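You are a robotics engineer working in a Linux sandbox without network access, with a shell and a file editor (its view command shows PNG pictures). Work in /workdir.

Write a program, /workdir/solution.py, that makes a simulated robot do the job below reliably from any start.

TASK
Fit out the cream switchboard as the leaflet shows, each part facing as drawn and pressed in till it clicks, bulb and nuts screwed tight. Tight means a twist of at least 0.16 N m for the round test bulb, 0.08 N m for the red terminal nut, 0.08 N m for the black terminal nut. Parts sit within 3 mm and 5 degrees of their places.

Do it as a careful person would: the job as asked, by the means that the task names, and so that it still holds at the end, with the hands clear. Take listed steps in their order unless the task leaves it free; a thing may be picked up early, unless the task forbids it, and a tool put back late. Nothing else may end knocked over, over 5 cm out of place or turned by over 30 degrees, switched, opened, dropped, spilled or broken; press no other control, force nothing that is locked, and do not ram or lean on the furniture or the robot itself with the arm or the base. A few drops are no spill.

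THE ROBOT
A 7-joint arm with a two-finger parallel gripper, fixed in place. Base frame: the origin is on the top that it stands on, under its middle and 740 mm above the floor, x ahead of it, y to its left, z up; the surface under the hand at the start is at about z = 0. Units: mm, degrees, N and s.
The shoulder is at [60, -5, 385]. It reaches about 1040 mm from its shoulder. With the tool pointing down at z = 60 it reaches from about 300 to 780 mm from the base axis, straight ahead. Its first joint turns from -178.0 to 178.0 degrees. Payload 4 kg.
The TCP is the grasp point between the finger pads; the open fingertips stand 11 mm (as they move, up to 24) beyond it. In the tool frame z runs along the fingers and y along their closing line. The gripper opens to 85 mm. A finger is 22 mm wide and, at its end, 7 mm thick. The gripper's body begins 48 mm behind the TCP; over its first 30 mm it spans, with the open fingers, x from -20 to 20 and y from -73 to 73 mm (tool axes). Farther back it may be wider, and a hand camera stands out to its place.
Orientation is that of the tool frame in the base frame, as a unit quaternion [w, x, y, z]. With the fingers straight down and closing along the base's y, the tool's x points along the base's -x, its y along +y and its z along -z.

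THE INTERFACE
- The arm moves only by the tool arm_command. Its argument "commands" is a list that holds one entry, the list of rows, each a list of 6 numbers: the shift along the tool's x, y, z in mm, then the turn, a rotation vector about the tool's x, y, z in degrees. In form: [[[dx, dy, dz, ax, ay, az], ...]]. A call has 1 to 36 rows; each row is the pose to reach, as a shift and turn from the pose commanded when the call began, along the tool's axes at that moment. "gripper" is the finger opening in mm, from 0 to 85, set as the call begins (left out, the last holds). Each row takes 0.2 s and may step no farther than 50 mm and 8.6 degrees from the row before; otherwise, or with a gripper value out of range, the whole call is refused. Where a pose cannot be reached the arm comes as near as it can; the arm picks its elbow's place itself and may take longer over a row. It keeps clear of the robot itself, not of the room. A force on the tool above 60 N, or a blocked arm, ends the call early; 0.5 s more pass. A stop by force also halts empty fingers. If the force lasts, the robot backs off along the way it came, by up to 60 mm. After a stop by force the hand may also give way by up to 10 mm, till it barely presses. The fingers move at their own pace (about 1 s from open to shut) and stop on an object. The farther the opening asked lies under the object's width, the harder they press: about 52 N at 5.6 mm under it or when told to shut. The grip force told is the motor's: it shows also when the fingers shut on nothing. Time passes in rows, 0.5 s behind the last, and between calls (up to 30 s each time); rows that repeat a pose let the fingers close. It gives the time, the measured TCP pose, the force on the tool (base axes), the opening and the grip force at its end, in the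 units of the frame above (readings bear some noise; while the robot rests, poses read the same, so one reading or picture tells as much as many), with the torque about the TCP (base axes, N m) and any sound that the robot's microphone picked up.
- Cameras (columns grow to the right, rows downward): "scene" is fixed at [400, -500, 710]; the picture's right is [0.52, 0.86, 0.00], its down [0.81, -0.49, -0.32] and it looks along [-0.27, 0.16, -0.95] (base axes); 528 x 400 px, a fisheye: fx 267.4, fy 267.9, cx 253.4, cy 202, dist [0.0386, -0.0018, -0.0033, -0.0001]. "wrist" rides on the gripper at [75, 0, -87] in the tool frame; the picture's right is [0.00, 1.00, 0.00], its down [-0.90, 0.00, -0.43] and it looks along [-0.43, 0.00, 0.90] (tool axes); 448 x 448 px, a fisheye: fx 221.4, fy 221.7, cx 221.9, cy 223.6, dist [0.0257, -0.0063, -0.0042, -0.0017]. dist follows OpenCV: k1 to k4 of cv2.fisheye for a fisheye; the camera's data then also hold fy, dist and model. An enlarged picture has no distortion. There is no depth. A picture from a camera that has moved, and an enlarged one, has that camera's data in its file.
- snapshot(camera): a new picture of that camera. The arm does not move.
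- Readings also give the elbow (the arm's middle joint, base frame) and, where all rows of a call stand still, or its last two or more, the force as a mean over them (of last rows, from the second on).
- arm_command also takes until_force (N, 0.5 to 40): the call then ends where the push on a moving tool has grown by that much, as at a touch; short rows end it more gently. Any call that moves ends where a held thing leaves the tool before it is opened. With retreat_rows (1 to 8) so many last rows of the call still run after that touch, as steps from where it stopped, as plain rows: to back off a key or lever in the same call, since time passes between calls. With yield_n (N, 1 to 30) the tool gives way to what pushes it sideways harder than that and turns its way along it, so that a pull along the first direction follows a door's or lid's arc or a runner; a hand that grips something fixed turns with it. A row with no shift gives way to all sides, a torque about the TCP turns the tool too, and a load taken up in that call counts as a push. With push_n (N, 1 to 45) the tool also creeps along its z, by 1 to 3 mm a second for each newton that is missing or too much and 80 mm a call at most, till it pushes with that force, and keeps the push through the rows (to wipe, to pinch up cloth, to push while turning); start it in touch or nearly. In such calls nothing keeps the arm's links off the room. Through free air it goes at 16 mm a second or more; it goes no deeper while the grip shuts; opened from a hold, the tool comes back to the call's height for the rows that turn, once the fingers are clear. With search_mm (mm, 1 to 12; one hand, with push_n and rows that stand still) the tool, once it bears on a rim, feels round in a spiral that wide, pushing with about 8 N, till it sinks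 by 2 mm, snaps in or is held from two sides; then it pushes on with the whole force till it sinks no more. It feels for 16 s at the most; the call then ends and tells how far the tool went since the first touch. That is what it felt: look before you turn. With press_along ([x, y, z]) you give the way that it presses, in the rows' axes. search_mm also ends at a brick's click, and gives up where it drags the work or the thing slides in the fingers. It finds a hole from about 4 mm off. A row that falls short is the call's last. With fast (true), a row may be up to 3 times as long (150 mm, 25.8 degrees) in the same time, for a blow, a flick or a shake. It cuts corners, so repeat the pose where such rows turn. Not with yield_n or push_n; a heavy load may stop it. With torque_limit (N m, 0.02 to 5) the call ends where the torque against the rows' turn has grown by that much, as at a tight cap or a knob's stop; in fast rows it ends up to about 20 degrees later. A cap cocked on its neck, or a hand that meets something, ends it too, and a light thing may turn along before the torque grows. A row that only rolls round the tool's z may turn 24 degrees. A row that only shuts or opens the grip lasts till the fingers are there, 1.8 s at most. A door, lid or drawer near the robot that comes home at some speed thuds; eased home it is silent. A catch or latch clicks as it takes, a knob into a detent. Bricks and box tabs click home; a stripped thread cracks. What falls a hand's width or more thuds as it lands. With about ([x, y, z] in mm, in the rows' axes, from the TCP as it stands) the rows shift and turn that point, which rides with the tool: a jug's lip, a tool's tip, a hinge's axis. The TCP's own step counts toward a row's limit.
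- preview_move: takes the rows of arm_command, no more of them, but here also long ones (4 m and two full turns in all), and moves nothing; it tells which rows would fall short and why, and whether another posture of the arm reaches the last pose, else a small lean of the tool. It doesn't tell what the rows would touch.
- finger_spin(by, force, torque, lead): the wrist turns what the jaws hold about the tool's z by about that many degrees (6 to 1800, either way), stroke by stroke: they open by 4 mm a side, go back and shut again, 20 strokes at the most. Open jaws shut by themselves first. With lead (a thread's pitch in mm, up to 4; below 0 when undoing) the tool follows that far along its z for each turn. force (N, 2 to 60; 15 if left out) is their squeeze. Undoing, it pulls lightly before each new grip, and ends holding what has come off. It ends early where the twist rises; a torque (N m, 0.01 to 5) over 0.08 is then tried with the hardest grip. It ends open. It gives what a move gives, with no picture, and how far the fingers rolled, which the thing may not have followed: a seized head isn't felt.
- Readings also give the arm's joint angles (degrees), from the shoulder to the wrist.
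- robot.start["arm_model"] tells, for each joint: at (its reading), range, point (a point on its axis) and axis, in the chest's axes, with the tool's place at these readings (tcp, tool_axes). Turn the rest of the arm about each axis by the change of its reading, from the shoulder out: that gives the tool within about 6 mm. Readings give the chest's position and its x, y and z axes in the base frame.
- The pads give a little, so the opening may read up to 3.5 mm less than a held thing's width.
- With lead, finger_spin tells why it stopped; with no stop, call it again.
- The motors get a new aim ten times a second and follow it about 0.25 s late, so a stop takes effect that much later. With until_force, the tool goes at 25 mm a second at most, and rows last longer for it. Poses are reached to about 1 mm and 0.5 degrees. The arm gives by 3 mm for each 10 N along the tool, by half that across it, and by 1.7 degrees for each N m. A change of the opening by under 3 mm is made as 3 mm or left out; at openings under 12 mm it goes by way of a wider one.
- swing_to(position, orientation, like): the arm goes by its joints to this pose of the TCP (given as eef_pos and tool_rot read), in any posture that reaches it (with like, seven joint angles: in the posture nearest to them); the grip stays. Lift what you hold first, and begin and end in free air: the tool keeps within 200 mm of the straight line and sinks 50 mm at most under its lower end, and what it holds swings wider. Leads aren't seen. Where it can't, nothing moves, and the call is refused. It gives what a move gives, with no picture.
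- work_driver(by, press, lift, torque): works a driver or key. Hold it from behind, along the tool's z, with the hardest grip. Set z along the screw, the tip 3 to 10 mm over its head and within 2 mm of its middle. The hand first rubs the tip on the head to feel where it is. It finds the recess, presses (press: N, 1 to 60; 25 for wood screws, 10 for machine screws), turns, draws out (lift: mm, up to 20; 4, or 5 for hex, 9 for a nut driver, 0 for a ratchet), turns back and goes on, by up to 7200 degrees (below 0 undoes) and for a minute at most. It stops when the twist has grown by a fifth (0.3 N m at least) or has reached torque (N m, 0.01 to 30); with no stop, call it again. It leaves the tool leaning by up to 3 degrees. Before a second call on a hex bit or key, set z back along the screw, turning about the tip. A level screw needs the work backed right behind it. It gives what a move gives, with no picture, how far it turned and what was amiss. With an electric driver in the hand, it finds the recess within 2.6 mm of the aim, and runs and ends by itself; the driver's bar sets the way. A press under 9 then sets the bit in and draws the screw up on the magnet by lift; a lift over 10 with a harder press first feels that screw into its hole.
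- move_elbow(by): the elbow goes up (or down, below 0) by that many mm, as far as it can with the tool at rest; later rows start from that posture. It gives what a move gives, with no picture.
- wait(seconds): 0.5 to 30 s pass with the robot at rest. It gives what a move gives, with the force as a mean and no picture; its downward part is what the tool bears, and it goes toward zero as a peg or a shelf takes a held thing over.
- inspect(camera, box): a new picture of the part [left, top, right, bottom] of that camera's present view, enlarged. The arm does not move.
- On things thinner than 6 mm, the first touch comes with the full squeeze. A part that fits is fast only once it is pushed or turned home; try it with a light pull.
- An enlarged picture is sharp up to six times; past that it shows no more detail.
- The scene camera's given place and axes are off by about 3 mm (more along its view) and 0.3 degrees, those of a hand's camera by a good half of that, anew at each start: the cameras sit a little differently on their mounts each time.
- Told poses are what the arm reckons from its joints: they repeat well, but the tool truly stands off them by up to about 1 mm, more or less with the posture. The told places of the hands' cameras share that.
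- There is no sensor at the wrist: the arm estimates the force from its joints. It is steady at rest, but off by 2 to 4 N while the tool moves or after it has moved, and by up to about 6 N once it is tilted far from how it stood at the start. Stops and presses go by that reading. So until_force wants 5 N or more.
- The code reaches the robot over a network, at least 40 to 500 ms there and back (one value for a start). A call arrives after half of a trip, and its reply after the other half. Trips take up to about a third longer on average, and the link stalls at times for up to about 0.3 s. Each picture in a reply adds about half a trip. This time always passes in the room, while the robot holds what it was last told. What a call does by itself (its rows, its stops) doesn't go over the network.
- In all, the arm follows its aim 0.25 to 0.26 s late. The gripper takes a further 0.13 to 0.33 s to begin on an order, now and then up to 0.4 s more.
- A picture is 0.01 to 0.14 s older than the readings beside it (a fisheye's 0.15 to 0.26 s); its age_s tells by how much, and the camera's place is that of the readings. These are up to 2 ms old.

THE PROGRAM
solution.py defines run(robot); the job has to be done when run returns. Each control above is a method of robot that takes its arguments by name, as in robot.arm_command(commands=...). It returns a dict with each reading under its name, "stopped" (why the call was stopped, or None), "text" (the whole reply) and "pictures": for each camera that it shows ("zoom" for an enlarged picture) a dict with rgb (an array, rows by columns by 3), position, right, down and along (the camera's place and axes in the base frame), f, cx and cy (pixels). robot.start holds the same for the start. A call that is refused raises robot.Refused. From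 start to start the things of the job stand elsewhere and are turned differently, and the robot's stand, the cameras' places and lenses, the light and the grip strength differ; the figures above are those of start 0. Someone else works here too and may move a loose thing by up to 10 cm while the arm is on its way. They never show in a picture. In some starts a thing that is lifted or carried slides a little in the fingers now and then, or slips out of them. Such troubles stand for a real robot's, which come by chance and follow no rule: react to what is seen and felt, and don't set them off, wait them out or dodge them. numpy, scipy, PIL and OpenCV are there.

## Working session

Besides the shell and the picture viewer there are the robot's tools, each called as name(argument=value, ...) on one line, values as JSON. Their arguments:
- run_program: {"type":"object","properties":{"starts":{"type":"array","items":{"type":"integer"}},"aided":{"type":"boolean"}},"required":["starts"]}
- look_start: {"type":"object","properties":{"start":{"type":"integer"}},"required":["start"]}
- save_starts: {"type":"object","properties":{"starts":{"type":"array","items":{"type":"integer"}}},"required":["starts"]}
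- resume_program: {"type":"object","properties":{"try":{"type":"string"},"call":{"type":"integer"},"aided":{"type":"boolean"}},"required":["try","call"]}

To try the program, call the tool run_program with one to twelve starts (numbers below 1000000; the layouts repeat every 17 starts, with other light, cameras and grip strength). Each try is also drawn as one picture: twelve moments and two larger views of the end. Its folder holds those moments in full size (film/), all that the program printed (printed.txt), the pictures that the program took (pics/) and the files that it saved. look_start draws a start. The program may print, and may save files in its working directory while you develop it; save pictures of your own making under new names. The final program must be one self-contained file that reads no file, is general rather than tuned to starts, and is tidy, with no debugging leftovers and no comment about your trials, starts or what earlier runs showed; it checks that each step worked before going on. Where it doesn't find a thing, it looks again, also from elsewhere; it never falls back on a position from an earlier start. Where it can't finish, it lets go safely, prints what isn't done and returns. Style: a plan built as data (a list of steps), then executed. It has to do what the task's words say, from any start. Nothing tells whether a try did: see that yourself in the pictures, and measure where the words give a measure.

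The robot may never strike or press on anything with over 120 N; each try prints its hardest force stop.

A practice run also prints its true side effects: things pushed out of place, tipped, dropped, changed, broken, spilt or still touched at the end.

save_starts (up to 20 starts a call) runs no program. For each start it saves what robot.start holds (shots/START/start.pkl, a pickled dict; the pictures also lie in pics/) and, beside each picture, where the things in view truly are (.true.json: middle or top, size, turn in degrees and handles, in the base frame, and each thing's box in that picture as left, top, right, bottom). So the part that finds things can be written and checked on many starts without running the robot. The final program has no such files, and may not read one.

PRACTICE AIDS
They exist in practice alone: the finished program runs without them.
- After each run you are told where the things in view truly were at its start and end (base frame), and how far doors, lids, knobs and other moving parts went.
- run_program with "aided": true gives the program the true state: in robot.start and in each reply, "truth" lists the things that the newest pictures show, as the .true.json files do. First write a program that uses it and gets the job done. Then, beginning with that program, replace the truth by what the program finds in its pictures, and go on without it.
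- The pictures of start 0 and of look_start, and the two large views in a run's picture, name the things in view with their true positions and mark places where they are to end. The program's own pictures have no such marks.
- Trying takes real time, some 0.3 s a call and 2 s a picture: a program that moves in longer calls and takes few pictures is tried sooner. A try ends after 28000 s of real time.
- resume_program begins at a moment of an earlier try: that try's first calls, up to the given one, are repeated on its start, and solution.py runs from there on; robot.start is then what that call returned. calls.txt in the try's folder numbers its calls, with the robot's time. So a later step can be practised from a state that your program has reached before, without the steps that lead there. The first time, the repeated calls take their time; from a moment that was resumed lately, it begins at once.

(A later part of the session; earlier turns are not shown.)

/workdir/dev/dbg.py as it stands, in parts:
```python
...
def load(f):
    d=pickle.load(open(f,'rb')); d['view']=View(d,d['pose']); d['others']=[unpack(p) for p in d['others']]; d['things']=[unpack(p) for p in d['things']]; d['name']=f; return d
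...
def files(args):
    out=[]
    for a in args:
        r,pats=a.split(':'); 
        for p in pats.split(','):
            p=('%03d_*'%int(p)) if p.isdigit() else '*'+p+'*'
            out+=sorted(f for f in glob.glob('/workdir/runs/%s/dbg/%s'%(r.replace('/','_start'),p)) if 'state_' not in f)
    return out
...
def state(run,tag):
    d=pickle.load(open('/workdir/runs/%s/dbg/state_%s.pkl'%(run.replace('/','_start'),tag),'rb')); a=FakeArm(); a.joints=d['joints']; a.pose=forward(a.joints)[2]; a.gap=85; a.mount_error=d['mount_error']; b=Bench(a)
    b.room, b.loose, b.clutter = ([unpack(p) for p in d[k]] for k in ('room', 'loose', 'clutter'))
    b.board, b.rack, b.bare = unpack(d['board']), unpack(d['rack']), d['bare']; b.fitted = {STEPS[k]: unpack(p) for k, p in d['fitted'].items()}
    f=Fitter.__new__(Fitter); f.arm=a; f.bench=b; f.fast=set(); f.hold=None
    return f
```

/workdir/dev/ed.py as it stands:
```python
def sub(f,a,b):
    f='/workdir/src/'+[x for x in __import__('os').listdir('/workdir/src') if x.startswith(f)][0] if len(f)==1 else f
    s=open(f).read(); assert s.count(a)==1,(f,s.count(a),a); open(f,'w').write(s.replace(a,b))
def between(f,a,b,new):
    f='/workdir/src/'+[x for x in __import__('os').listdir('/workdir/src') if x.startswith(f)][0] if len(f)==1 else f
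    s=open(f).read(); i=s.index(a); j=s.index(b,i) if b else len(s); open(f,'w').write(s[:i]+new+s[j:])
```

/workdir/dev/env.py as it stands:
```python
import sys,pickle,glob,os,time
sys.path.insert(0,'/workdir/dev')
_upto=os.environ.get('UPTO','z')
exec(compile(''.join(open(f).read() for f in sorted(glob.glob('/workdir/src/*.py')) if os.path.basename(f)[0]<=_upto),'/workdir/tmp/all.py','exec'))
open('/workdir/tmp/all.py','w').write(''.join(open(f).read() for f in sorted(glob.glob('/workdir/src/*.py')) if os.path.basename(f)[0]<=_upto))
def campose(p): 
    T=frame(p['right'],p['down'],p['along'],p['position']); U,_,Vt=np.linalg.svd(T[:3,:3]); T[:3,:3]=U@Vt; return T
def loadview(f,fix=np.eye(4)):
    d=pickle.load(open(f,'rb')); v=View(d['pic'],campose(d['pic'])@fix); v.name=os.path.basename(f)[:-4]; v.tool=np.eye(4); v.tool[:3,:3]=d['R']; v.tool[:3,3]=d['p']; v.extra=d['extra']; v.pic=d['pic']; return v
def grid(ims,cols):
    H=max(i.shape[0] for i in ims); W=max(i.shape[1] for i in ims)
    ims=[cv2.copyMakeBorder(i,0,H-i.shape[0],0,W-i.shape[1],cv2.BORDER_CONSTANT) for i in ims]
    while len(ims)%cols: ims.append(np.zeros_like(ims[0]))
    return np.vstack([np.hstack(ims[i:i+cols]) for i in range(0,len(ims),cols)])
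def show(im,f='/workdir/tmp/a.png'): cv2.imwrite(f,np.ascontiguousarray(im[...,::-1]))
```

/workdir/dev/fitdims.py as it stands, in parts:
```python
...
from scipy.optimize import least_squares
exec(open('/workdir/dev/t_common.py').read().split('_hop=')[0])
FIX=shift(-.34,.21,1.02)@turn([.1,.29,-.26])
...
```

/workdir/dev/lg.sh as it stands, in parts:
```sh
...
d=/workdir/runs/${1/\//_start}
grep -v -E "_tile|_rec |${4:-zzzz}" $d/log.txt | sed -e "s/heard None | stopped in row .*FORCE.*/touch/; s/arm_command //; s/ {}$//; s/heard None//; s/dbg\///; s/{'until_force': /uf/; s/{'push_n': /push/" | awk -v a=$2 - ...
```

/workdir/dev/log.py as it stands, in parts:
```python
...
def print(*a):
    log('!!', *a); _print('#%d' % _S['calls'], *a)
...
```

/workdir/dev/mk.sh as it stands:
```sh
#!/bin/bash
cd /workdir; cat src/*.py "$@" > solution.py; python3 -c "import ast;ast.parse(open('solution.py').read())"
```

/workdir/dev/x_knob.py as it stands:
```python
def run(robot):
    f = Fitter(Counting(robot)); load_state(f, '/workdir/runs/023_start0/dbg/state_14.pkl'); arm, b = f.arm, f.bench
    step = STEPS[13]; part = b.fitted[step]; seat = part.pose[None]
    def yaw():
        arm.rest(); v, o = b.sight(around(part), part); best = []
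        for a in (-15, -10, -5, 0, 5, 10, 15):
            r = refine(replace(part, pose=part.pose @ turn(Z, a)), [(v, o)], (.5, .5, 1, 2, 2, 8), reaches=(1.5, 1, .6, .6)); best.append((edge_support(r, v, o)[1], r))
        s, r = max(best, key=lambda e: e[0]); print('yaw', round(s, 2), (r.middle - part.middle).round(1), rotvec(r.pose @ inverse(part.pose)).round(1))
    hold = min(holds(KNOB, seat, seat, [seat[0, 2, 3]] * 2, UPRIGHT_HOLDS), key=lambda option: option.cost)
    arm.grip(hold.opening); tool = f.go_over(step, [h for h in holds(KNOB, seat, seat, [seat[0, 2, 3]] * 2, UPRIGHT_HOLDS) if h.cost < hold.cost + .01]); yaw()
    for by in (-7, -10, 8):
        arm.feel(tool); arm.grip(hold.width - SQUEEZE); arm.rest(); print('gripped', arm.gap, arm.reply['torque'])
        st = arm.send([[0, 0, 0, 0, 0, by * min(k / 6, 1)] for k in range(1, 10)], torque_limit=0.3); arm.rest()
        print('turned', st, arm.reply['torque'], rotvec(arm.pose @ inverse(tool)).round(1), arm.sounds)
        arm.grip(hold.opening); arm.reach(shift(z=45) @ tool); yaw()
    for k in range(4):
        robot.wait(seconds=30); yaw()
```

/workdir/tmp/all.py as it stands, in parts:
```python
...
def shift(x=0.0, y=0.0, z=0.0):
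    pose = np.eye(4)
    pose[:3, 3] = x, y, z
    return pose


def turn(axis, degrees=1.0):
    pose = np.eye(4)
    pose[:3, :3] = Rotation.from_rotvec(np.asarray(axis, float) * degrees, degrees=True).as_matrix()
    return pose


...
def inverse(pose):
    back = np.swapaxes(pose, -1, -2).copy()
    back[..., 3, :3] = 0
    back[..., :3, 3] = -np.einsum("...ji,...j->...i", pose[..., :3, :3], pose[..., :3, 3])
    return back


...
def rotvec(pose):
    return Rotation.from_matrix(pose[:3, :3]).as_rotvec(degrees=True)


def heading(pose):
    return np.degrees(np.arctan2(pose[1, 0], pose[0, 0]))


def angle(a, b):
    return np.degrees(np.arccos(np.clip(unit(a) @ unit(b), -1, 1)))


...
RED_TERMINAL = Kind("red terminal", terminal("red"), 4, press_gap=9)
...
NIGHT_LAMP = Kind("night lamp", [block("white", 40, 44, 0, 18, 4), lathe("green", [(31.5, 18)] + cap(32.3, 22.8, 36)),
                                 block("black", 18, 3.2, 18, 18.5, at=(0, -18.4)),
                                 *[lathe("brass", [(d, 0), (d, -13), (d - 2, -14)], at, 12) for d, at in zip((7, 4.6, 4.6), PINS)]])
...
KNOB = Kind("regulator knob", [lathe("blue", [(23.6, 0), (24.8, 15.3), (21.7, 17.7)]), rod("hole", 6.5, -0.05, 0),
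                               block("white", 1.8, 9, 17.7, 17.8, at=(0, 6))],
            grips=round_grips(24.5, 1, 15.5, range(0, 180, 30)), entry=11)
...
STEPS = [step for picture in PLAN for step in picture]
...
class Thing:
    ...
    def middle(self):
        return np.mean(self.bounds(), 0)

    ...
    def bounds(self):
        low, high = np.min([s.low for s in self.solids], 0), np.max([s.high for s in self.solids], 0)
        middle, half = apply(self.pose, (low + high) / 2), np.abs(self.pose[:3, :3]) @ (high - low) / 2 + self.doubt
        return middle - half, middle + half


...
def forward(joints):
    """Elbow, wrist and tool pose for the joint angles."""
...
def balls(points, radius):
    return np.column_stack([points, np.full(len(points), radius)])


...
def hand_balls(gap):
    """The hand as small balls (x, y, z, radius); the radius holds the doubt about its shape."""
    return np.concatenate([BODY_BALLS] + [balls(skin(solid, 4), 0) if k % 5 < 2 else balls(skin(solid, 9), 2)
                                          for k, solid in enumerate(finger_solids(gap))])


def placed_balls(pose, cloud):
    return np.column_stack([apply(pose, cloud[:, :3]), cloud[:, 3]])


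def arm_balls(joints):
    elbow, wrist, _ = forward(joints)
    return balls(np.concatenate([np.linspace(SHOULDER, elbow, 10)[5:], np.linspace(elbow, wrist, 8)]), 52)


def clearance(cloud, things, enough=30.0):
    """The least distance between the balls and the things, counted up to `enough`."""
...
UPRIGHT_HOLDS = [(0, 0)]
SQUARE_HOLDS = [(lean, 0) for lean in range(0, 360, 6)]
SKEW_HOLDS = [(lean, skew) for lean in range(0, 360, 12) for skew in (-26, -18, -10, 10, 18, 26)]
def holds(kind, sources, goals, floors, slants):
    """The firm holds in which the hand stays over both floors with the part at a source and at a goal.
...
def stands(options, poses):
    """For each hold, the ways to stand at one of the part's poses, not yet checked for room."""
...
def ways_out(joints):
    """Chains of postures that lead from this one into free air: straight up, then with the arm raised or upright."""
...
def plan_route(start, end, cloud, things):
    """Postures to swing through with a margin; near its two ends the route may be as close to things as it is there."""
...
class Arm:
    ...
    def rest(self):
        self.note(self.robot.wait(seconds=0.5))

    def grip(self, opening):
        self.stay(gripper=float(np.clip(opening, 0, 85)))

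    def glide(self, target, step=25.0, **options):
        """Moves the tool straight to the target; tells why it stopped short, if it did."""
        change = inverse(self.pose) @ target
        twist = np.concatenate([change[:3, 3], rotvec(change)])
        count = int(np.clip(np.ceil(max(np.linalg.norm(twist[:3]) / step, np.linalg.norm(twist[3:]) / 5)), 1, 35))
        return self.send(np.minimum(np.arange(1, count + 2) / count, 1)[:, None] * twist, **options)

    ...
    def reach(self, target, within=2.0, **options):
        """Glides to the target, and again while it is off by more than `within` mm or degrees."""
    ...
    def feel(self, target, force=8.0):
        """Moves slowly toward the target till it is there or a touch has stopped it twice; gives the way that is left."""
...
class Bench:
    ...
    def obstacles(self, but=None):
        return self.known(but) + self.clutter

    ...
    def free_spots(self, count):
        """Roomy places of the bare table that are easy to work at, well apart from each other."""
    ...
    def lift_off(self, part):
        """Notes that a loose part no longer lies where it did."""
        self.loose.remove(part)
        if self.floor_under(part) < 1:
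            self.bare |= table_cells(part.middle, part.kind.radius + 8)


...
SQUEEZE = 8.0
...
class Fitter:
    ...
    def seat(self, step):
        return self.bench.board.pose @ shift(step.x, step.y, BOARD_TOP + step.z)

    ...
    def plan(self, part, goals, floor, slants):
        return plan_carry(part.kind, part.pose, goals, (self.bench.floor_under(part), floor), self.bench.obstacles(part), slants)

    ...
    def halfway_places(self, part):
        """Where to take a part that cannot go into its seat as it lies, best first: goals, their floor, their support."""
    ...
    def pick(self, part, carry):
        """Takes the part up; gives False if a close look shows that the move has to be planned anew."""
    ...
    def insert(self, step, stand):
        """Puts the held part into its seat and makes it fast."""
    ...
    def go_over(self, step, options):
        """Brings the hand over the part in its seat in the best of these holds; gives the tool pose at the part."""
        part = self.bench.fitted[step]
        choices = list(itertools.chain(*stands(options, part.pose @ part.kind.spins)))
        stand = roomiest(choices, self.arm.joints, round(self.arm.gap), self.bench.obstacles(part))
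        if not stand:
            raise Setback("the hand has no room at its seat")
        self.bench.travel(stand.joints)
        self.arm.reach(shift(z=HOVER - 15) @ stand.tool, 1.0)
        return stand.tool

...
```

resume_program(try="023_start0", call=765, aided=true)

```text
start 0: the program crashed; ended at 1204 s after 2 calls; force stops 0; side effects: none; picture: runs/025_start0/film.png
truly, at the start (base frame, mm): red terminal middle [421.0, 619.0, 10.0], turned -23.0 degrees; black terminal middle [517.0, 466.0, 10.0], turned 70.0 degrees; bulb holder middle [127.0, 333.0, 22.0], turned -67.0 degrees; white socket middle [418.0, -5.0, 15.0], turned -150.0 degrees; black socket middle [316.0, -193.0, 15.0], turned -28.0 degrees; fan regulator middle [391.0, -324.0, 19.0], turned -37.0 degrees; main switch middle [433.0, 176.0, 16.0], turned 74.0 degrees; fuse base middle [276.0, 591.0, 14.0], turned -38.0 degrees; pilot lamp middle [440.0, 248.0, 12.0], turned 22.0 degrees; piano switch middle [348.0, -103.0, 12.0], turned -119.0 degrees; piano switch middle [252.0, -111.0, 12.0], turned 29.0 degrees; piano switch middle [170.0, -121.0, 16.0], turned -123.0 degrees; piano switch middle [154.0, -218.0, 12.0], turned 95.0 degrees; fuse carrier middle [201.0, 428.0, 10.0], turned -33.0 degrees; regulator knob middle [414.0, -117.0, 9.0], turned 40.0 degrees; red terminal nut middle [518.0, -183.0, 10.0], turned 167.0 degrees
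truly, at the end (base frame, mm): red terminal middle [421.0, 619.0, 10.0], turned -23.0 degrees; bulb holder middle [310.0, 222.0, 53.0], turned -90.0 degrees; white socket middle [310.0, 156.0, 46.0], turned -90.0 degrees; black socket middle [310.0, 92.0, 46.0], turned -90.0 degrees; fan regulator middle [310.0, 28.0, 50.0], turned -90.0 degrees; main switch middle [216.0, 272.0, 47.0], turned -90.0 degrees; fuse base middle [216.0, 221.0, 45.0], turned -90.0 degrees; pilot lamp middle [216.0, 177.0, 48.0], turned -90.0 degrees; piano switch middle [216.0, 137.0, 47.0], turned -90.0 degrees; piano switch middle [216.0, 99.0, 47.0], turned -90.0 degrees; piano switch middle [216.0, 23.0, 47.0], turned -91.0 degrees; piano switch middle [216.0, 61.0, 47.0], turned -90.0 degrees; fuse carrier middle [201.0, 428.0, 10.0], turned -33.0 degrees; regulator knob middle [310.0, 28.0, 66.0], turned -95.0 degrees; red terminal nut middle [518.0, -183.0, 10.0], turned 167.0 degrees; black terminal nut middle [432.0, -191.0, 10.0], turned 156.0 degrees
Traceback (most recent call last):
  File "solution.py", line 1863, in run
    arm.grip(hold.opening); tool = f.go_over(step, [h for h in holds(KNOB, seat, seat, [seat[0, 2, 3]] * 2, UPRIGHT_HOLDS) if h.cost < hold.cost + .01]); yaw()
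                                   ~~~~~~~~~^^^^^^^^^^^^^^^^^^^^^^^^^^^^^^^^^^^^^^^^^^^^^^^^^^^^^^^^^^^^^^^^^^^^^^^^^^^^^^^^^^^^^^^^^^^^^^^^^^^^^^^^^^^^
  File "solution.py", line 1676, in go_over
    raise Setback("the hand has no room at its seat")
<run_path>.Setback: the hand has no room at its seat
```

```bash
cd /workdir; cat > /tmp/e2.py <<'EOF'
import sys; sys.path.insert(0,'/workdir/dev')
from ed import *
sub('g',"""        choices = list(itertools.chain(*stands(options, part.pose @ part.kind.spins)))
""","""        choices = [replace(stand, cost=stand.cost + hold.cost)
                   for hold, found in zip(options, stands(options, part.pose @ part.kind.spins)) for stand in found]
""")
EOF
python3 /tmp/e2.py; sed -i 's/ if h.cost < hold.cost + .01\]/]/' dev/x_knob.py; dev/mk.sh dev/log.py dev/x_knob.py; cd dev; python3 - <<'EOF'
from dbg import *
f=state('023/0','14'); step=STEPS[13]; part=f.bench.fitted[step]; seat=part.pose[None]
hs=holds(KNOB, seat, seat, [seat[0, 2, 3]] * 2, UPRIGHT_HOLDS); print([(round(h.cost,2),h.tool[2,3].round(1)) for h in hs][:4])
f.arm.gap=33; f.bench.travel=lambda j: print(j); f.arm.reach=lambda *a: None
print(f.go_over(step,hs).round(2))
EOF
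```

```text
[(np.float64(1.79), np.float64(27.9)), (np.float64(1.79), np.float64(27.9)), (np.float64(2.27), np.float64(30.8)), (np.float64(2.27), np.float64(30.8))]
[-17.39925052  28.76028691 -31.12467611 141.67281509  48.43151083
  19.41278431  62.53825132]
[[ -0.5    0.87  -0.   309.72]
 [  0.87   0.5    0.    27.37]
 [  0.     0.    -1.    87.87]
 [  0.     0.     0.     1.  ]]
```

resume_program(try="023_start0", call=765, aided=true)

```text
start 0: the program ran to its end; ended at 1374 s after 45 calls; force stops 0; side effects: none; picture: runs/026_start0/film.png
truly, at the start (base frame, mm): red terminal middle [421.0, 619.0, 10.0], turned -23.0 degrees; black terminal middle [517.0, 466.0, 10.0], turned 70.0 degrees; bulb holder middle [127.0, 333.0, 22.0], turned -67.0 degrees; white socket middle [418.0, -5.0, 15.0], turned -150.0 degrees; black socket middle [316.0, -193.0, 15.0], turned -28.0 degrees; fan regulator middle [391.0, -324.0, 19.0], turned -37.0 degrees; main switch middle [433.0, 176.0, 16.0], turned 74.0 degrees; fuse base middle [276.0, 591.0, 14.0], turned -38.0 degrees; pilot lamp middle [440.0, 248.0, 12.0], turned 22.0 degrees; piano switch middle [348.0, -103.0, 12.0], turned -119.0 degrees; piano switch middle [252.0, -111.0, 12.0], turned 29.0 degrees; piano switch middle [170.0, -121.0, 16.0], turned -123.0 degrees; piano switch middle [154.0, -218.0, 12.0], turned 95.0 degrees; fuse carrier middle [201.0, 428.0, 10.0], turned -33.0 degrees; regulator knob middle [414.0, -117.0, 9.0], turned 40.0 degrees; red terminal nut middle [518.0, -183.0, 10.0], turned 167.0 degrees
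truly, at the end (base frame, mm): red terminal middle [421.0, 619.0, 10.0], turned -23.0 degrees; bulb holder middle [310.0, 222.0, 53.0], turned -90.0 degrees; white socket middle [310.0, 156.0, 46.0], turned -90.0 degrees; black socket middle [310.0, 92.0, 46.0], turned -90.0 degrees; fan regulator middle [310.0, 28.0, 50.0], turned -90.0 degrees; main switch middle [216.0, 272.0, 47.0], turned -90.0 degrees; fuse base middle [216.0, 221.0, 45.0], turned -90.0 degrees; pilot lamp middle [216.0, 177.0, 48.0], turned -90.0 degrees; piano switch middle [216.0, 137.0, 47.0], turned -90.0 degrees; piano switch middle [216.0, 99.0, 47.0], turned -90.0 degrees; piano switch middle [216.0, 23.0, 47.0], turned -91.0 degrees; piano switch middle [216.0, 61.0, 47.0], turned -90.0 degrees; regulator knob middle [310.0, 28.0, 66.0], turned -95.0 degrees; red terminal nut middle [518.0, -183.0, 10.0], turned 167.0 degrees; black terminal nut middle [432.0, -191.0, 10.0], turned 156.0 degrees; round test bulb middle [292.0, 443.0, 19.0], turned -39.0 degrees
#773 yaw 0.92 [0.1 0.1 0.2] [ 0.3  0.  -3.9]
#776 gripped 23.9 [-0.03, 0.13, 0.14]
#778 turned stopped in row 3: the torque grew by the amount asked; the commanded pose is now the measured one [-0.06, 0.11, -0.02] [ 0.1 -0.1  1.4] []
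#782 yaw 0.91 [ 0.1  0.2 -0.1] [-0.2  0.5 -5.3]
#785 gripped 23.9 [-0.12, 0.09, 0.14]
#787 turned stopped in row 3: the torque grew by the amount asked; the commanded pose is now the measured one [0.04, -0.24, 0.26] [ 0.3 -0.   2.1] []
#791 yaw 0.92 [0.3 0.2 0.2] [ 0.5  0.  -3.4]
#794 gripped 23.9 [0.17, 0.14, 0.1]
#796 turned stopped in row 3: the torque grew by the amount asked; the commanded pose is now the measured one [0.14, 0.19, 0.18] [-0.1 -0.5 -0.3] []
#800 yaw 0.9 [0.3 0.2 0.2] [ 0.4  0.2 -4. ]
#802 yaw 0.91 [0.4 0.2 0.2] [ 0.3  0.2 -4. ]
#804 yaw 0.9 [0.4 0.2 0.3] [ 0.3  0.1 -4. ]
#806 yaw 0.91 [0.4 0.2 0.2] [ 0.2  0.2 -4.4]
#808 yaw 0.91 [0.4 0.2 0.3] [ 0.4  0.1 -4. ]
```

```bash
cd /workdir; sed -i 's/, torque_limit=0.3)/)/; s/for by in (-7, -10, 8)/for by in (-4, -10, 20, -10)/; s/for k in range(4):/for k in range(1):/' dev/x_knob.py; dev/mk.sh dev/log.py dev/x_knob.py
```

```text
(no output)
```

resume_program(try="023_start0", call=765, aided=true)

```text
start 0: the program ran to its end; ended at 1296 s after 45 calls; force stops 0; side effects: none; picture: runs/027_start0/film.png
truly, at the start (base frame, mm): red terminal middle [421.0, 619.0, 10.0], turned -23.0 degrees; black terminal middle [517.0, 466.0, 10.0], turned 70.0 degrees; bulb holder middle [127.0, 333.0, 22.0], turned -67.0 degrees; white socket middle [418.0, -5.0, 15.0], turned -150.0 degrees; black socket middle [316.0, -193.0, 15.0], turned -28.0 degrees; fan regulator middle [391.0, -324.0, 19.0], turned -37.0 degrees; main switch middle [433.0, 176.0, 16.0], turned 74.0 degrees; fuse base middle [276.0, 591.0, 14.0], turned -38.0 degrees; pilot lamp middle [440.0, 248.0, 12.0], turned 22.0 degrees; piano switch middle [348.0, -103.0, 12.0], turned -119.0 degrees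; piano switch middle [252.0, -111.0, 12.0], turned 29.0 degrees; piano switch middle [170.0, -121.0, 16.0], turned -123.0 degrees; piano switch middle [154.0, -218.0, 12.0], turned 95.0 degrees; fuse carrier middle [201.0, 428.0, 10.0], turned -33.0 degrees; regulator knob middle [414.0, -117.0, 9.0], turned 40.0 degrees; red terminal nut middle [518.0, -183.0, 10.0], turned 167.0 degrees
truly, at the end (base frame, mm): red terminal middle [421.0, 619.0, 10.0], turned -23.0 degrees; bulb holder middle [310.0, 222.0, 53.0], turned -90.0 degrees; white socket middle [310.0, 156.0, 46.0], turned -90.0 degrees; black socket middle [310.0, 92.0, 46.0], turned -90.0 degrees; fan regulator middle [310.0, 28.0, 50.0], turned -90.0 degrees; main switch middle [216.0, 272.0, 47.0], turned -90.0 degrees; fuse base middle [216.0, 221.0, 45.0], turned -90.0 degrees; pilot lamp middle [216.0, 177.0, 48.0], turned -90.0 degrees; piano switch middle [216.0, 137.0, 47.0], turned -90.0 degrees; piano switch middle [216.0, 99.0, 47.0], turned -90.0 degrees; piano switch middle [216.0, 23.0, 47.0], turned -91.0 degrees; piano switch middle [216.0, 61.0, 47.0], turned -90.0 degrees; regulator knob middle [310.0, 28.0, 66.0], turned -95.0 degrees; red terminal nut middle [518.0, -183.0, 10.0], turned 167.0 degrees; black terminal nut middle [432.0, -191.0, 10.0], turned 156.0 degrees; round test bulb middle [292.0, 443.0, 19.0], turned -39.0 degrees
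#773 yaw 0.92 [0.2 0.2 0. ] [ 0.5  0.1 -3.5]
#776 gripped 23.9 [-0.2, 0.06, 0.08]
#778 turned None [-0.15, -0.07, -0.3] [ 0.1 -0.2  3.1] []
#782 yaw 0.91 [0.2 0.2 0.2] [ 0.5  0.1 -3.6]
#785 gripped 23.9 [-0.19, 0.11, 0.07]
#787 turned None [-0.35, -0.03, -0.56] [ 0.1 -0.2  8.8] []
#791 yaw 0.92 [ 0.1 -0.   0.3] [ 0.1  0.  -4.4]
#794 gripped 23.9 [-0.12, 0.05, 0.02]
#796 turned None [-0.42, 0.0, 0.18] [ -0.3  -0.1 -19.7] []
#800 yaw 0.91 [0.1 0.1 0.3] [ 0.3  0.1 -4. ]
#803 gripped 23.9 [-0.41, -0.01, 0.03]
#805 turned None [-0.25, 0.08, -0.49] [ 0.5 -0.   9.1] []
#809 yaw 0.92 [0.1 0.1 0.1] [ 0.3  0.1 -3.9]
#811 yaw 0.92 [0.1 0.1 0.1] [ 0.3  0.1 -3.9]
```

```bash
cd /workdir; python3 - <<'EOF'
s=open('/workdir/dev/x_knob.py').read()
i=s.index('    for by in')
s=s[:i]+'''    arm.feel(tool); print('tool yaw in seat', rotvec(inverse(part.pose) @ tool).round(1), heading(inverse(part.pose) @ tool))
    for a in range(-20, 21, 5):
        t = shift(*part.pose[:3, 3]) @ turn(Z, a) @ shift(*-part.pose[:3, 3]) @ tool
        arm.reach(t, 0.6); arm.reach(t, 0.3); arm.grip(hold.width - SQUEEZE); arm.rest(); print(a, round(rotvec(arm.pose @ inverse(tool))[2], 1), arm.gap, arm.force); arm.grip(hold.opening)
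'''
open('/workdir/dev/x_knob.py','w').write(s)
EOF
dev/mk.sh dev/log.py dev/x_knob.py
```

```text
(no output)
```

resume_program(try="023_start0", call=765, aided=true)

```text
start 0: the program ran to its end; ended at 1313 s after 98 calls; force stops 0; side effects: none; picture: runs/028_start0/film.png
truly, at the start (base frame, mm): red terminal middle [421.0, 619.0, 10.0], turned -23.0 degrees; black terminal middle [517.0, 466.0, 10.0], turned 70.0 degrees; bulb holder middle [127.0, 333.0, 22.0], turned -67.0 degrees; white socket middle [418.0, -5.0, 15.0], turned -150.0 degrees; black socket middle [316.0, -193.0, 15.0], turned -28.0 degrees; fan regulator middle [391.0, -324.0, 19.0], turned -37.0 degrees; main switch middle [433.0, 176.0, 16.0], turned 74.0 degrees; fuse base middle [276.0, 591.0, 14.0], turned -38.0 degrees; pilot lamp middle [440.0, 248.0, 12.0], turned 22.0 degrees; piano switch middle [348.0, -103.0, 12.0], turned -119.0 degrees; piano switch middle [252.0, -111.0, 12.0], turned 29.0 degrees; piano switch middle [170.0, -121.0, 16.0], turned -123.0 degrees; piano switch middle [154.0, -218.0, 12.0], turned 95.0 degrees; fuse carrier middle [201.0, 428.0, 10.0], turned -33.0 degrees; regulator knob middle [414.0, -117.0, 9.0], turned 40.0 degrees; red terminal nut middle [518.0, -183.0, 10.0], turned 167.0 degrees
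truly, at the end (base frame, mm): red terminal middle [421.0, 619.0, 10.0], turned -23.0 degrees; bulb holder middle [310.0, 222.0, 53.0], turned -90.0 degrees; white socket middle [310.0, 156.0, 46.0], turned -90.0 degrees; black socket middle [310.0, 92.0, 46.0], turned -90.0 degrees; fan regulator middle [310.0, 28.0, 50.0], turned -90.0 degrees; fuse base middle [216.0, 221.0, 45.0], turned -90.0 degrees; pilot lamp middle [216.0, 177.0, 48.0], turned -90.0 degrees; piano switch middle [216.0, 137.0, 47.0], turned -90.0 degrees; piano switch middle [216.0, 99.0, 47.0], turned -90.0 degrees; piano switch middle [216.0, 23.0, 47.0], turned -91.0 degrees; piano switch middle [216.0, 61.0, 47.0], turned -90.0 degrees; regulator knob middle [310.0, 28.0, 66.0], turned -95.0 degrees; red terminal nut middle [518.0, -183.0, 10.0], turned 167.0 degrees; black terminal nut middle [432.0, -191.0, 10.0], turned 156.0 degrees; round test bulb middle [292.0, 443.0, 19.0], turned -39.0 degrees; leaflet middle [604.0, 194.0, 133.0], turned -85.0 degrees
#773 yaw 0.92 [0.2 0.2 0. ] [ 0.5  0.1 -3.5]
#774 tool yaw in seat [-46.6 173.9   0. ] -149.99999999999997
#782 -20 -20.3 24.7 [1.55 0.61 0.66]
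#793 -15 -15.0 24.7 [ 2.32  0.02 -1.04]
#803 -10 -9.8 24.7 [1.8  1.32 1.53]
#816 -5 -4.8 24.3 [1.81 3.68 1.37]
#825 0 0.1 23.9 [ 0.18  1.38 -0.17]
#835 5 4.9 23.9 [3.46 1.93 0.71]
#844 10 9.6 24.3 [3.59 1.8  1.12]
#857 15 14.7 24.7 [ 1.34  2.5  -0.68]
#864 20 19.9 24.7 [ 2.3   3.66 -0.4 ]
```

```bash
cd /workdir; python3 - <<'EOF'
s=open('/workdir/dev/x_knob.py').read()
i=s.index('    for a in range(-20')
s=s[:i]+'''    out = []
    for a in list(range(20, 160, 5)):
        t = shift(*part.pose[:3, 3]) @ turn(Z, a) @ shift(*-part.pose[:3, 3]) @ tool
        arm.glide(t); arm.grip(hold.width - SQUEEZE); out.append((round(rotvec(arm.pose @ inverse(tool))[2]), arm.gap)); arm.grip(hold.opening)
    print(out)
'''
open('/workdir/dev/x_knob.py','w').write(s)
EOF
dev/mk.sh dev/log.py dev/x_knob.py
```

```text
(no output)
```

resume_program(try="023_start0", call=765, aided=true)

```text
start 0: the program ran to its end; ended at 1329 s after 91 calls; force stops 0; side effects: none; picture: runs/029_start0/film.png
truly, at the start (base frame, mm): red terminal middle [421.0, 619.0, 10.0], turned -23.0 degrees; black terminal middle [517.0, 466.0, 10.0], turned 70.0 degrees; bulb holder middle [127.0, 333.0, 22.0], turned -67.0 degrees; white socket middle [418.0, -5.0, 15.0], turned -150.0 degrees; black socket middle [316.0, -193.0, 15.0], turned -28.0 degrees; fan regulator middle [391.0, -324.0, 19.0], turned -37.0 degrees; main switch middle [433.0, 176.0, 16.0], turned 74.0 degrees; fuse base middle [276.0, 591.0, 14.0], turned -38.0 degrees; pilot lamp middle [440.0, 248.0, 12.0], turned 22.0 degrees; piano switch middle [348.0, -103.0, 12.0], turned -119.0 degrees; piano switch middle [252.0, -111.0, 12.0], turned 29.0 degrees; piano switch middle [170.0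, -121.0, 16.0], turned -123.0 degrees; piano switch middle [154.0, -218.0, 12.0], turned 95.0 degrees; fuse carrier middle [201.0, 428.0, 10.0], turned -33.0 degrees; regulator knob middle [414.0, -117.0, 9.0], turned 40.0 degrees; red terminal nut middle [518.0, -183.0, 10.0], turned 167.0 degrees
truly, at the end (base frame, mm): red terminal middle [421.0, 619.0, 10.0], turned -23.0 degrees; white socket middle [310.0, 156.0, 46.0], turned -90.0 degrees; black socket middle [310.0, 92.0, 46.0], turned -90.0 degrees; fan regulator middle [310.0, 28.0, 50.0], turned -90.0 degrees; main switch middle [216.0, 272.0, 47.0], turned -90.0 degrees; fuse base middle [216.0, 221.0, 45.0], turned -90.0 degrees; pilot lamp middle [216.0, 177.0, 48.0], turned -90.0 degrees; piano switch middle [216.0, 137.0, 47.0], turned -90.0 degrees; piano switch middle [216.0, 99.0, 47.0], turned -90.0 degrees; piano switch middle [216.0, 23.0, 47.0], turned -91.0 degrees; piano switch middle [216.0, 61.0, 47.0], turned -90.0 degrees; regulator knob middle [310.0, 28.0, 66.0], turned -95.0 degrees; red terminal nut middle [518.0, -183.0, 10.0], turned 167.0 degrees; black terminal nut middle [432.0, -191.0, 10.0], turned 156.0 degrees; leaflet middle [604.0, 194.0, 133.0], turned -85.0 degrees; drilled block middle [385.0, 465.0, 11.0], turned -90.0 degrees
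#773 yaw 0.92 [0.2 0.2 0.1] [ 0.5  0.1 -3.5]
#774 tool yaw in seat [-46.6 173.9   0. ] -149.99999999999997
#858 [(20, 24.7), (25, 24.7), (30, 24.3), (35, 23.9), (40, 23.9), (45, 24.3), (50, 24.7), (55, 24.7), (60, 24.7), (65, 24.3), (70, 23.9), (75, 23.9), (80, 24.3), (85, 24.7), (90, 24.7), (95, 24.7), (100, 24.7), (105, 24.3), (110, 23.6), (115, 24.3), (120, 24.7), (125, 24.7), (130, 24.7), (135, 24.7), (140, 24.3), (145, 23.6), (147, 23.9), (150, 23.9)]
```

```bash
cd /workdir; cd dev; export OMP_NUM_THREADS=1 OPENBLAS_NUM_THREADS=1; cat > /tmp/p1.py <<'EOF'
import sys; sys.path.insert(0,'/workdir/dev')
from dbg import *
np.set_printoptions(suppress=True,linewidth=150)
f=state('023/0','05'); b=f.bench
part=[p for p in b.loose if p.kind is RED_TERMINAL][0]; print(part.pose.round(2))
for t in b.clutter: print('clutter',[x.round() for x in t.bounds()])
for t in b.loose:
    if np.linalg.norm(t.middle-part.middle)<200: print(t.kind.name,t.middle.round())
for goals,floor,sup in f.halfway_places(part):
  for sl in (SQUARE_HOLDS,SKEW_HOLDS):
    src=part.pose@part.kind.spins; opts=holds(part.kind,src,goals,(0,floor),sl); st=stands(opts,src)
    print(len(opts),sum(map(len,st)))
    al=sorted([(s.cost+h.cost,h,s) for h,ss in zip(opts,st) for s in ss],key=lambda e:e[0])[:5]
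    for c,h,s in al:
        cl=placed_balls(s.tool,hand_balls(h.opening))
        print('  %.1f'%c,round(angle(s.tool[:3,2],-Z)),s.joints.round(),[(t.kind.name if t.kind else t.solids[0].paint,round(clearance(cl,[t],10),1),round(clearance(arm_balls(s.joints),[t],10),1)) for t in b.obstacles(part) if min(clearance(cl,[t],10),clearance(arm_balls(s.joints),[t],10))<10])
EOF
python3 /tmp/p1.py; grep -A22 "#322 .. red term" ../runs/023_start0/log.txt | grep _rec | cut -c1-110
```

```text
[[  0.     0.39  -0.92 424.92]
 [ -0.     0.92   0.39 617.49]
 [  1.     0.     0.    10.  ]
 [  0.     0.     0.     1.  ]]
clutter [array([ 581., -389.,   -3.]), array([ 643., -313.,   88.])]
clutter [array([ 598., -402.,   -3.]), array([ 645., -374.,   35.])]
clutter [array([619., 671.,  -3.]), array([686., 738.,  77.])]
clutter [array([558., 611.,  -3.]), array([623., 675.,  70.])]
clutter [array([571., 689.,  -3.]), array([632., 741.,  61.])]
clutter [array([639., 628.,  -3.]), array([686., 686.,  59.])]
clutter [array([606., 608.,  -3.]), array([662., 647.,  56.])]
clutter [array([556., 659.,  -3.]), array([595., 710.,  54.])]
clutter [array([389., 629.,  -3.]), array([421., 652.,  25.])]
red terminal [421. 619.  10.]
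fuse base [276. 589.  14.]
128 96
  3.2 24 [71. 79.  0. 29. 25. 76. 79.] [('table', np.float64(3.6), 10), ('clutter', np.float64(-4.4), 10)]
  3.2 24 [  71.   79.    0.   29.   25.   76. -101.] [('table', np.float64(3.6), 10), ('clutter', np.float64(-3.5), 10)]
  3.2 24 [  71.   79.    0.   29.   25.   76. -101.] [('table', np.float64(3.6), 10), ('clutter', np.float64(-3.5), 10)]
  3.2 24 [71. 79.  0. 29. 25. 76. 79.] [('table', np.float64(3.6), 10), ('clutter', np.float64(-4.4), 10)]
  3.2 24 [  71.   79.    0.   29.   25.   76. -101.] [('table', np.float64(3.6), 10), ('clutter', np.float64(-3.5), 10)]
192 192
  4.8 31 [73. 70.  0. 54. 38. 55. 64.] [('table', np.float64(3.8), 10), ('clutter', np.float64(-3.3), 10)]
  4.8 31 [  73.   70.    0.   54. -142.  -55. -116.] [('table', np.float64(3.8), 10), ('clutter', np.float64(-3.3), 10)]
  4.8 31 [  73.   70.    0.   54.   38.   55. -116.] [('table', np.float64(3.8), 10), ('clutter', np.float64(-3.3), 10)]
  4.8 31 [  73.   70.    0.   54. -142.  -55.   64.] [('table', np.float64(3.8), 10), ('clutter', np.float64(-3.3), 10)]
  4.8 31 [73. 70.  0. 54. 38. 55. 64.] [('table', np.float64(3.8), 10), ('clutter', np.float64(-3.3), 10)]
92 64
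  2.5 0 [60. 78.  0. 26. -0. 76. 97.] [('table', np.float64(3.5), 10), ('clutter', np.float64(-1.6), 10)]
  2.5 0 [ 60.  78.   0.  26.  -0.  76. -83.] [('table', np.float64(3.5), 10), ('clutter', np.float64(-1.6), 10)]
  2.6 6 [63. 77.  0. 28.  6. 74. 93.] [('table', np.float64(3.9), 10), ('clutter', np.float64(-2.3), 10)]
  2.6 6 [ 63.  77.   0.  28.   6.  74. -87.] [('table', np.float64(3.9), 10), ('clutter', np.float64(-1.9), 10)]
  2.7 12 [65. 77.  0. 29. 13. 74. 88.] [('table', np.float64(3.8), 10), ('clutter', np.float64(-3.0), 10)]
168 144
  3.8 12 [ 56.  68.   0.  51. -10.  53. 105.] [('table', np.float64(4.1), 10), ('clutter', np.float64(-2.1), 10)]
  3.8 12 [ 56.  68.   0.  51. -10.  53. -75.] [('table', np.float64(4.1), 10), ('clutter', np.float64(-2.3), 10)]
  3.8 12 [62. 66.  0. 54.  7. 49. 91.] [('table', np.float64(4.1), 10), ('clutter', np.float64(-3.3), 10)]
  3.8 12 [ 62.  66.   0.  54.   7.  49. -89.] [('table', np.float64(4.1), 10), ('clutter', np.float64(-3.3), 10)]
  4.3 21 [68. 67.  0. 55. 24. 50. 77.] [('table', np.float64(3.7), 10), ('clutter', np.float64(-2.3), 10)]
   490 #331 dbg/089_rec test bulb r2 [291.  444.1  19.9] p0.84 e0.84 s1.00 x0.01 ok
   490 #332 dbg/090_rec regulator knob r5 [566.6 667.8  12.5] p0.87 e0.36 s1.00 x0.68 BAD
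   490 #333 dbg/091_rec fuse base r0 [275.8 590.6  14.3] p0.90 e0.96 s1.00 x0.00 ok
   490 #334 dbg/092_rec regulator knob r4 [602.3 713.9  12.5] p0.61 e0.42 s1.00 x0.52 BAD
   490 #335 dbg/093_rec regulator knob r4 [618.9 621.5  12.5] p0.80 e0.44 s1.00 x0.51 BAD
   490 #336 dbg/094_rec red terminal r2 [421.7 618.2  10. ] p0.85 e0.72 s1.00 x0.03 ok
   490 #337 dbg/095_rec regulator knob r4 [584.6 703.6  12.5] p0.75 e0.58 s1.00 x0.53 BAD
   490 #338 dbg/096_rec black nut r0 [414.6 629.    9.8] p0.12 e0.29 s0.44 x0.17 BAD
```

```bash
cd /workdir/dev; export OMP_NUM_THREADS=1 OPENBLAS_NUM_THREADS=1; cat > /tmp/p2.py <<'EOF'
import sys; sys.path.insert(0,'/workdir/dev')
from dbg import *
np.set_printoptions(suppress=True,linewidth=170)
f=state('023/0','15'); b=f.bench
part=[p for p in b.loose if p.kind is NIGHT_LAMP][0]; b.lift_off(part)
part=replace(load(files(['023/0:168'])[0])['things'][0],doubt=2); b.loose.append(part)
for goals,floor,sup in f.halfway_places(part):
    c=f.plan(part,goals,floor,SQUARE_HOLDS)
    if c: break
print(c.pick.joints.round(),c.put.joints.round(),c.put.tool[:3,3].round(),c.put.tool[:3,2].round(2),b.free_spots(4))
held=replace(part,pose=inverse(c.hold.tool)); cloud=np.concatenate([hand_balls(44),balls(held.corners,3)]); things=b.obstacles(part)
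def rep(j):
    t=forward(j)[2]; return t[:3,3].round(),[(x.kind.name if x.kind else x.solids[0].paint,round(float(clearance(placed_balls(t,cloud),[x],30))),round(float(clearance(arm_balls(j),[x],30)))) for x in things if min(clearance(placed_balls(t,cloud),[x],30),clearance(arm_balls(j),[x],30))<30]
for j in (c.pick.joints,c.put.joints):
    print('---')
    for w in ways_out(j): print(len(w),w[-1].round(),*rep(w[-1]))
print(plan_route(c.pick.joints,c.put.joints,cloud,things))
EOF
python3 /tmp/p2.py; grep -E "^ *13[4-8]" ../runs/023_start0/log.txt | cut -c1-150; sed -n '852,862p' ../runs/023_start0/calls.txt
```

```text
[  66.   44.    0.  130. -113.   21.  -14.] [ 147.   70.    0.  114. -115.  -64.   -4.] [ -9. 345.  28.] [ 0.79  0.46 -0.41] [array([ 50., 400.,   0.]), array([440., -80.,   0.]), array([-10., 440.,   0.]), array([  0., 350.,   0.])]
---
1 [  66.   44.    0.  130. -113.   21.  -14.] [131. 408.  90.] []
2 [ 84.  38.  25. 129. -91.  34. -40.] [131. 408. 140.] []
3 [ 90.  28.  32. 126. -69.  37. -63.] [131. 408. 210.] []
4 [102.  18.  45. 120. -51.  46. -83.] [131. 408. 290.] [('robot', 30, 19)]
2 [  69.   31.    0.  120. -113.   21.  -14.] [158. 551. 243.] []
2 [  74.   14.    0.  108. -113.   21.  -14.] [142. 641. 507.] []
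2 [  80.  -10.    0.   90. -113.   21.  -14.] [ 48. 523. 947.] []
2 [ 80.   0.   0. 100.   0.  80. -14.] [113. 305. 442.] []
5 [ 96.  11.  34. 113. -66.  40. -66.] [119. 525. 418.] []
5 [ 90.   3.  20. 104. -85.  32. -45.] [101. 592. 627.] []
5 [  80.  -10.    0.   90. -113.   21.  -14.] [ 48. 523. 947.] []
5 [ 80.   0.   0. 100.   0.  80. -14.] [113. 305. 442.] []
---
1 [ 147.   70.    0.  114. -115.  -64.   -4.] [ -9. 345.  88.] [('robot', 25, 13)]
2 [ 147.   63.    0.  117. -117.  -66.   -0.] [ -9. 345. 138.] [('robot', 30, 9)]
3 [ 147.   52.    0.  120. -120.  -70.    7.] [ -9. 345. 208.] [('robot', 30, 6)]
4 [ 147.   40.    0.  121. -123.  -76.   18.] [ -9. 345. 288.] [('robot', 30, 7)]
2 [ 132.   50.    0.  108. -115.  -64.   -4.] [ -4. 452. 193.] [('robot', 30, -43)]
2 [ 113.   26.    0.  101. -115.  -64.   -4.] [108. 534. 398.] [('robot', 30, -35)]
2 [  85.  -10.    0.   90. -115.  -64.   -4.] [345. 366. 760.] []
2 [ 85.   0.   0. 100.   0.  80.  -4.] [ 87. 308. 442.] []
5 [ 132.   27.    0.  113. -121.  -73.   13.] [ 29. 418. 351.] [('robot', 30, -45)]
5 [ 113.   12.    0.  104. -119.  -69.    6.] [135. 474. 485.] [('robot', 30, -37)]
5 [  85.  -10.    0.   90. -115.  -64.   -4.] [345. 366. 760.] []
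5 [ 85.   0.   0. 100.   0.  80.  -4.] [ 87. 308. 442.] []
None
  1340 #855 dbg/168_confirm_night_lamp night lamp r2 [130.6 410.9  20.2] p0.75 e0.95 s1.00 x0.00 ok d [0.6 0.9 0.2] [-0.7 -0.4 -0. ]
  1385 #862 !! night lamp: there is no free way for the arm
852 1340.0 s inspect
853 1341.6 s arm_command
854 1344.7 s arm_command
855 1346.6 s arm_command
856 1348.5 s arm_command
857 1360.0 s arm_command
858 1372.7 s arm_command
859 1385.4 s arm_command
860 1387.3 s arm_command
861 1391.4 s swing_to
862 1393.6 s swing_to
```

```bash
cd /workdir; grep -B8 -A3 "did not shut" runs/023_start1/log.txt | grep -v _tile | cut -c1-160; echo; grep -B4 -A22 "not where it was" runs/023_start2/log.txt | grep -v _tile | cut -c1-140; echo; for s in 0 2; do grep -B7 -A8 "fingertips [bp]" runs/023_start$s/log.txt | grep -E "push|seat|finger|target" | sed 's/arm_command//; s/heard None//' | tr -s ' ' | cut -c1-130; echo; done
```

```text
   694 #416   travel to [  -4. -321.   87.] [-150.   71.   -1.  116.  118.  -62.    6.]
   696 #419 dbg/095_hand_piano_switch e0.96 d(tool) [0.2 0.  0.1] [ 0.1 -0.4 -0.1] gap 53.9
   701 #423 dbg/096_hand_piano_switch e0.85 d(tool) [ 0.3 -0.3  0.2] [-0.  -0.1 -0.1] gap 53.9
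   702 #424   target [  -5.2 -321.    27.5] at [  -4.4 -321.3   32.2] rot [ 0.4 -0.  -0.3]
   704 #426    arm_command {'until_force': 5} [-5.5, -320.4, 27.3] F [-0.1, -0.4, 2.3] gap 53.9 heard None | stopped in row 2: FORCE's line, as far along as the
   708 #428 plan piano switch 1 w23 hold 3.7 pick 0.7 (18) put 1.6 (18) at [239. -66.  45.] 0.5s
   721 #433   travel to [   6. -337.  104.] [-103.   45.    1.  110.   -8.   43.   -9.]
   723 #436 dbg/097_confirm_piano_switch piano switch r0 [   9.2 -328.5   15.9] p0.87 e0.93 s1.00 x0.02 ok d [-0.8  1.5  0.3] [-0.3  0.3  0.5]
   731 #441 !! piano switch: the fingers did not shut on it as they should
   733 #442 survey [   9. -328.   16.]
   739 #445   travel to [  16. -284.  470.] [-96.  -5.   2. 100.   0.  83.  -0.]

   938 #578   target [ 179.3 -384.4   25.9] at [ 179.4 -384.4   31.1] rot [ 0.1 -0.   0.1]
   942 #581 plan piano switch 1 w54 hold 3.7 pick 0.8 (18) put 1.6 (18) at [258. -47.  45.] 0.4s
   953 #585   travel to [ 167. -406.  100.] [-82.  50.   1.  97. -16.  49. -25.]
   955 #588 dbg/115_confirm_piano_switch piano switch r0 [ 170.3 -396.7   15.6] p-0.95 e0.18 s1.00 x0.00 BAD d [ 0.3  3.3 -0. ] [ -0.1   0. 
   955 #588 !! piano switch: it is not where it was seen
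   958 #589 survey [ 170. -400.   16.]
   963 #592   travel to [ 154. -339.  467.] [-77.   2.  -2.  94.   0.  80.   0.]
   964 #598 dbg/120_rec main switch r1 [ 224.4 -645.1   15.7] p0.67 e0.48 s1.00 x0.59 BAD
   964 #599 dbg/121_rec piano switch r0 [ 262.2 -416.8   15.6] p0.89 e0.97 s1.00 x0.01 ok
   964 #600 dbg/122_rec main switch r1 [ 224.9 -644.2   15.7] p0.67 e0.50 s1.00 x0.58 BAD
   964 #601 dbg/123_rec black nut r0 [ 238.1 -223.2    9.8] p0.41 e0.81 s1.00 x0.00 ok
   964 #601 plan piano switch 1 w54 hold 3.7 pick 0.7 (18) put 1.6 (18) at [258. -47.  45.] 0.4s
   977 #604   travel to [ 260. -423.  100.] [-73.  53.  -0.  88. -15.  53. -33.]
   979 #607 dbg/124_confirm_piano_switch piano switch r0 [ 262.9 -416.5   15.7] p0.84 e0.86 s1.00 x0.01 ok d [0.7 0.3 0.1] [0.5 0.6 0.4]
   994 #614   travel to [262. -42. 131.] [  5.  33.  -0. 139.  30.  25.  11.]
   996 #617 dbg/125_hand_piano_switch e0.96 d(tool) [-0.5 -0.2 -0.3] [ 0.2 -0.1 -0.4] gap 54.0
   996 #618   goal shift [-1.06 -1.29  0.34] [-0.    0.    0.02]
  1002 #622 dbg/126_hand_piano_switch e0.87 d(tool) [0.4 0.1 0.2] [ 0.  0. -0.] gap 54.0
  1003 #623   target [261.6 -43.5  71.8] at [262.2 -42.7  88.7] rot [ 0.3 -0.   0.2]
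  1003 #624    arm_command {'until_force': 8.0} [261.5, -43.3, 73.2] F [0.2, -0.7, 3.1] gap 54.0 heard None | stopped in row 6: FORCE's line
  1004 #625    arm_command {'until_force': 8.0} [261.6, -43.2, 73.2] F [0.1, -1.2, 1.3] gap 54.0 heard None | stopped in row 2: FORCE's line
  1006 #626    arm_command {'push_n': 20} [261.2, -43.4, 73.0] F [0.7, -0.9, 19.2] gap 54.0 heard None |  {}
  1009 #627    arm_command {'push_n': 34} [261.7, -42.9, 71.9] F [0.9, 0.4, 33.9] gap 54.0 heard None |  {}

 859 #559 target [216.3 139.7 70.5] at [216.3 139.8 87.4] rot [ 0.2 0.3 -0.1]
 862 #562 {'push_n': 20} [216.4, 139.4, 71.8] F [0.2, 2.6, 22.0] gap 54.0 | {}
 864 #563 {'push_n': 34} [216.3, 139.3, 71.6] F [0.1, 2.7, 33.9] gap 54.0 | {}
 873 #567 dbg/133_seat_piano_switch e0.97 h 1.9
 873 #567 !! fingertips piano switch
 883 #575 {'push_n': 30} [216.2, 145.0, 81.0] F [-1.0, 1.4, 30.9] gap 35.7 | {}
 886 #576 {'push_n': 45} [216.1, 144.2, 81.0] F [-2.4, 0.9, 45.8] gap 34.6 heard snap | {}
 891 #579 dbg/134_seat_piano_switch e0.99 h 0.8

 441 #285 target [438.5 34.2 72.6] at [438.7 34.2 89.7] rot [-0.1 0.4 0.1]
 444 #288 {'push_n': 20} [438.5, 33.9, 73.1] F [-3.4, -0.9, 20.1] gap 20.0 heard snap | {}
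 451 #292 dbg/079_seat_black_terminal e0.85 h 3.1
 451 #292 !! fingertips black terminal
 458 #297 {'push_n': 30} [439.3, 34.4, 79.0] F [-4.4, -0.7, 27.9] gap 8.0 | {}
 462 #298 {'push_n': 45} [439.4, 34.2, 79.0] F [-7.6, -1.6, 43.8] gap 6.4 | {}
 465 #299 {'push_n': 45} [439.5, 34.2, 79.0] F [-8.0, -1.5, 46.4] gap 6.4 | {}
 471 #302 dbg/080_seat_black_terminal e0.84 h 2.7
 1003 #623 target [261.6 -43.5 71.8] at [262.2 -42.7 88.7] rot [ 0.3 -0. 0.2]
 1006 #626 {'push_n': 20} [261.2, -43.4, 73.0] F [0.7, -0.9, 19.2] gap 54.0 | {}
 1009 #627 {'push_n': 34} [261.7, -42.9, 71.9] F [0.9, 0.4, 33.9] gap 54.0 | {}
 1017 #631 dbg/127_seat_piano_switch e0.87 h 3.3
 1017 #631 !! fingertips piano switch
 1025 #637 {'push_n': 30} [264.9, -40.1, 79.0] F [2.4, 5.5, 24.9] gap 39.6 heard snap | {}
 1031 #640 dbg/128_seat_piano_switch e0.82 h 2.6
```

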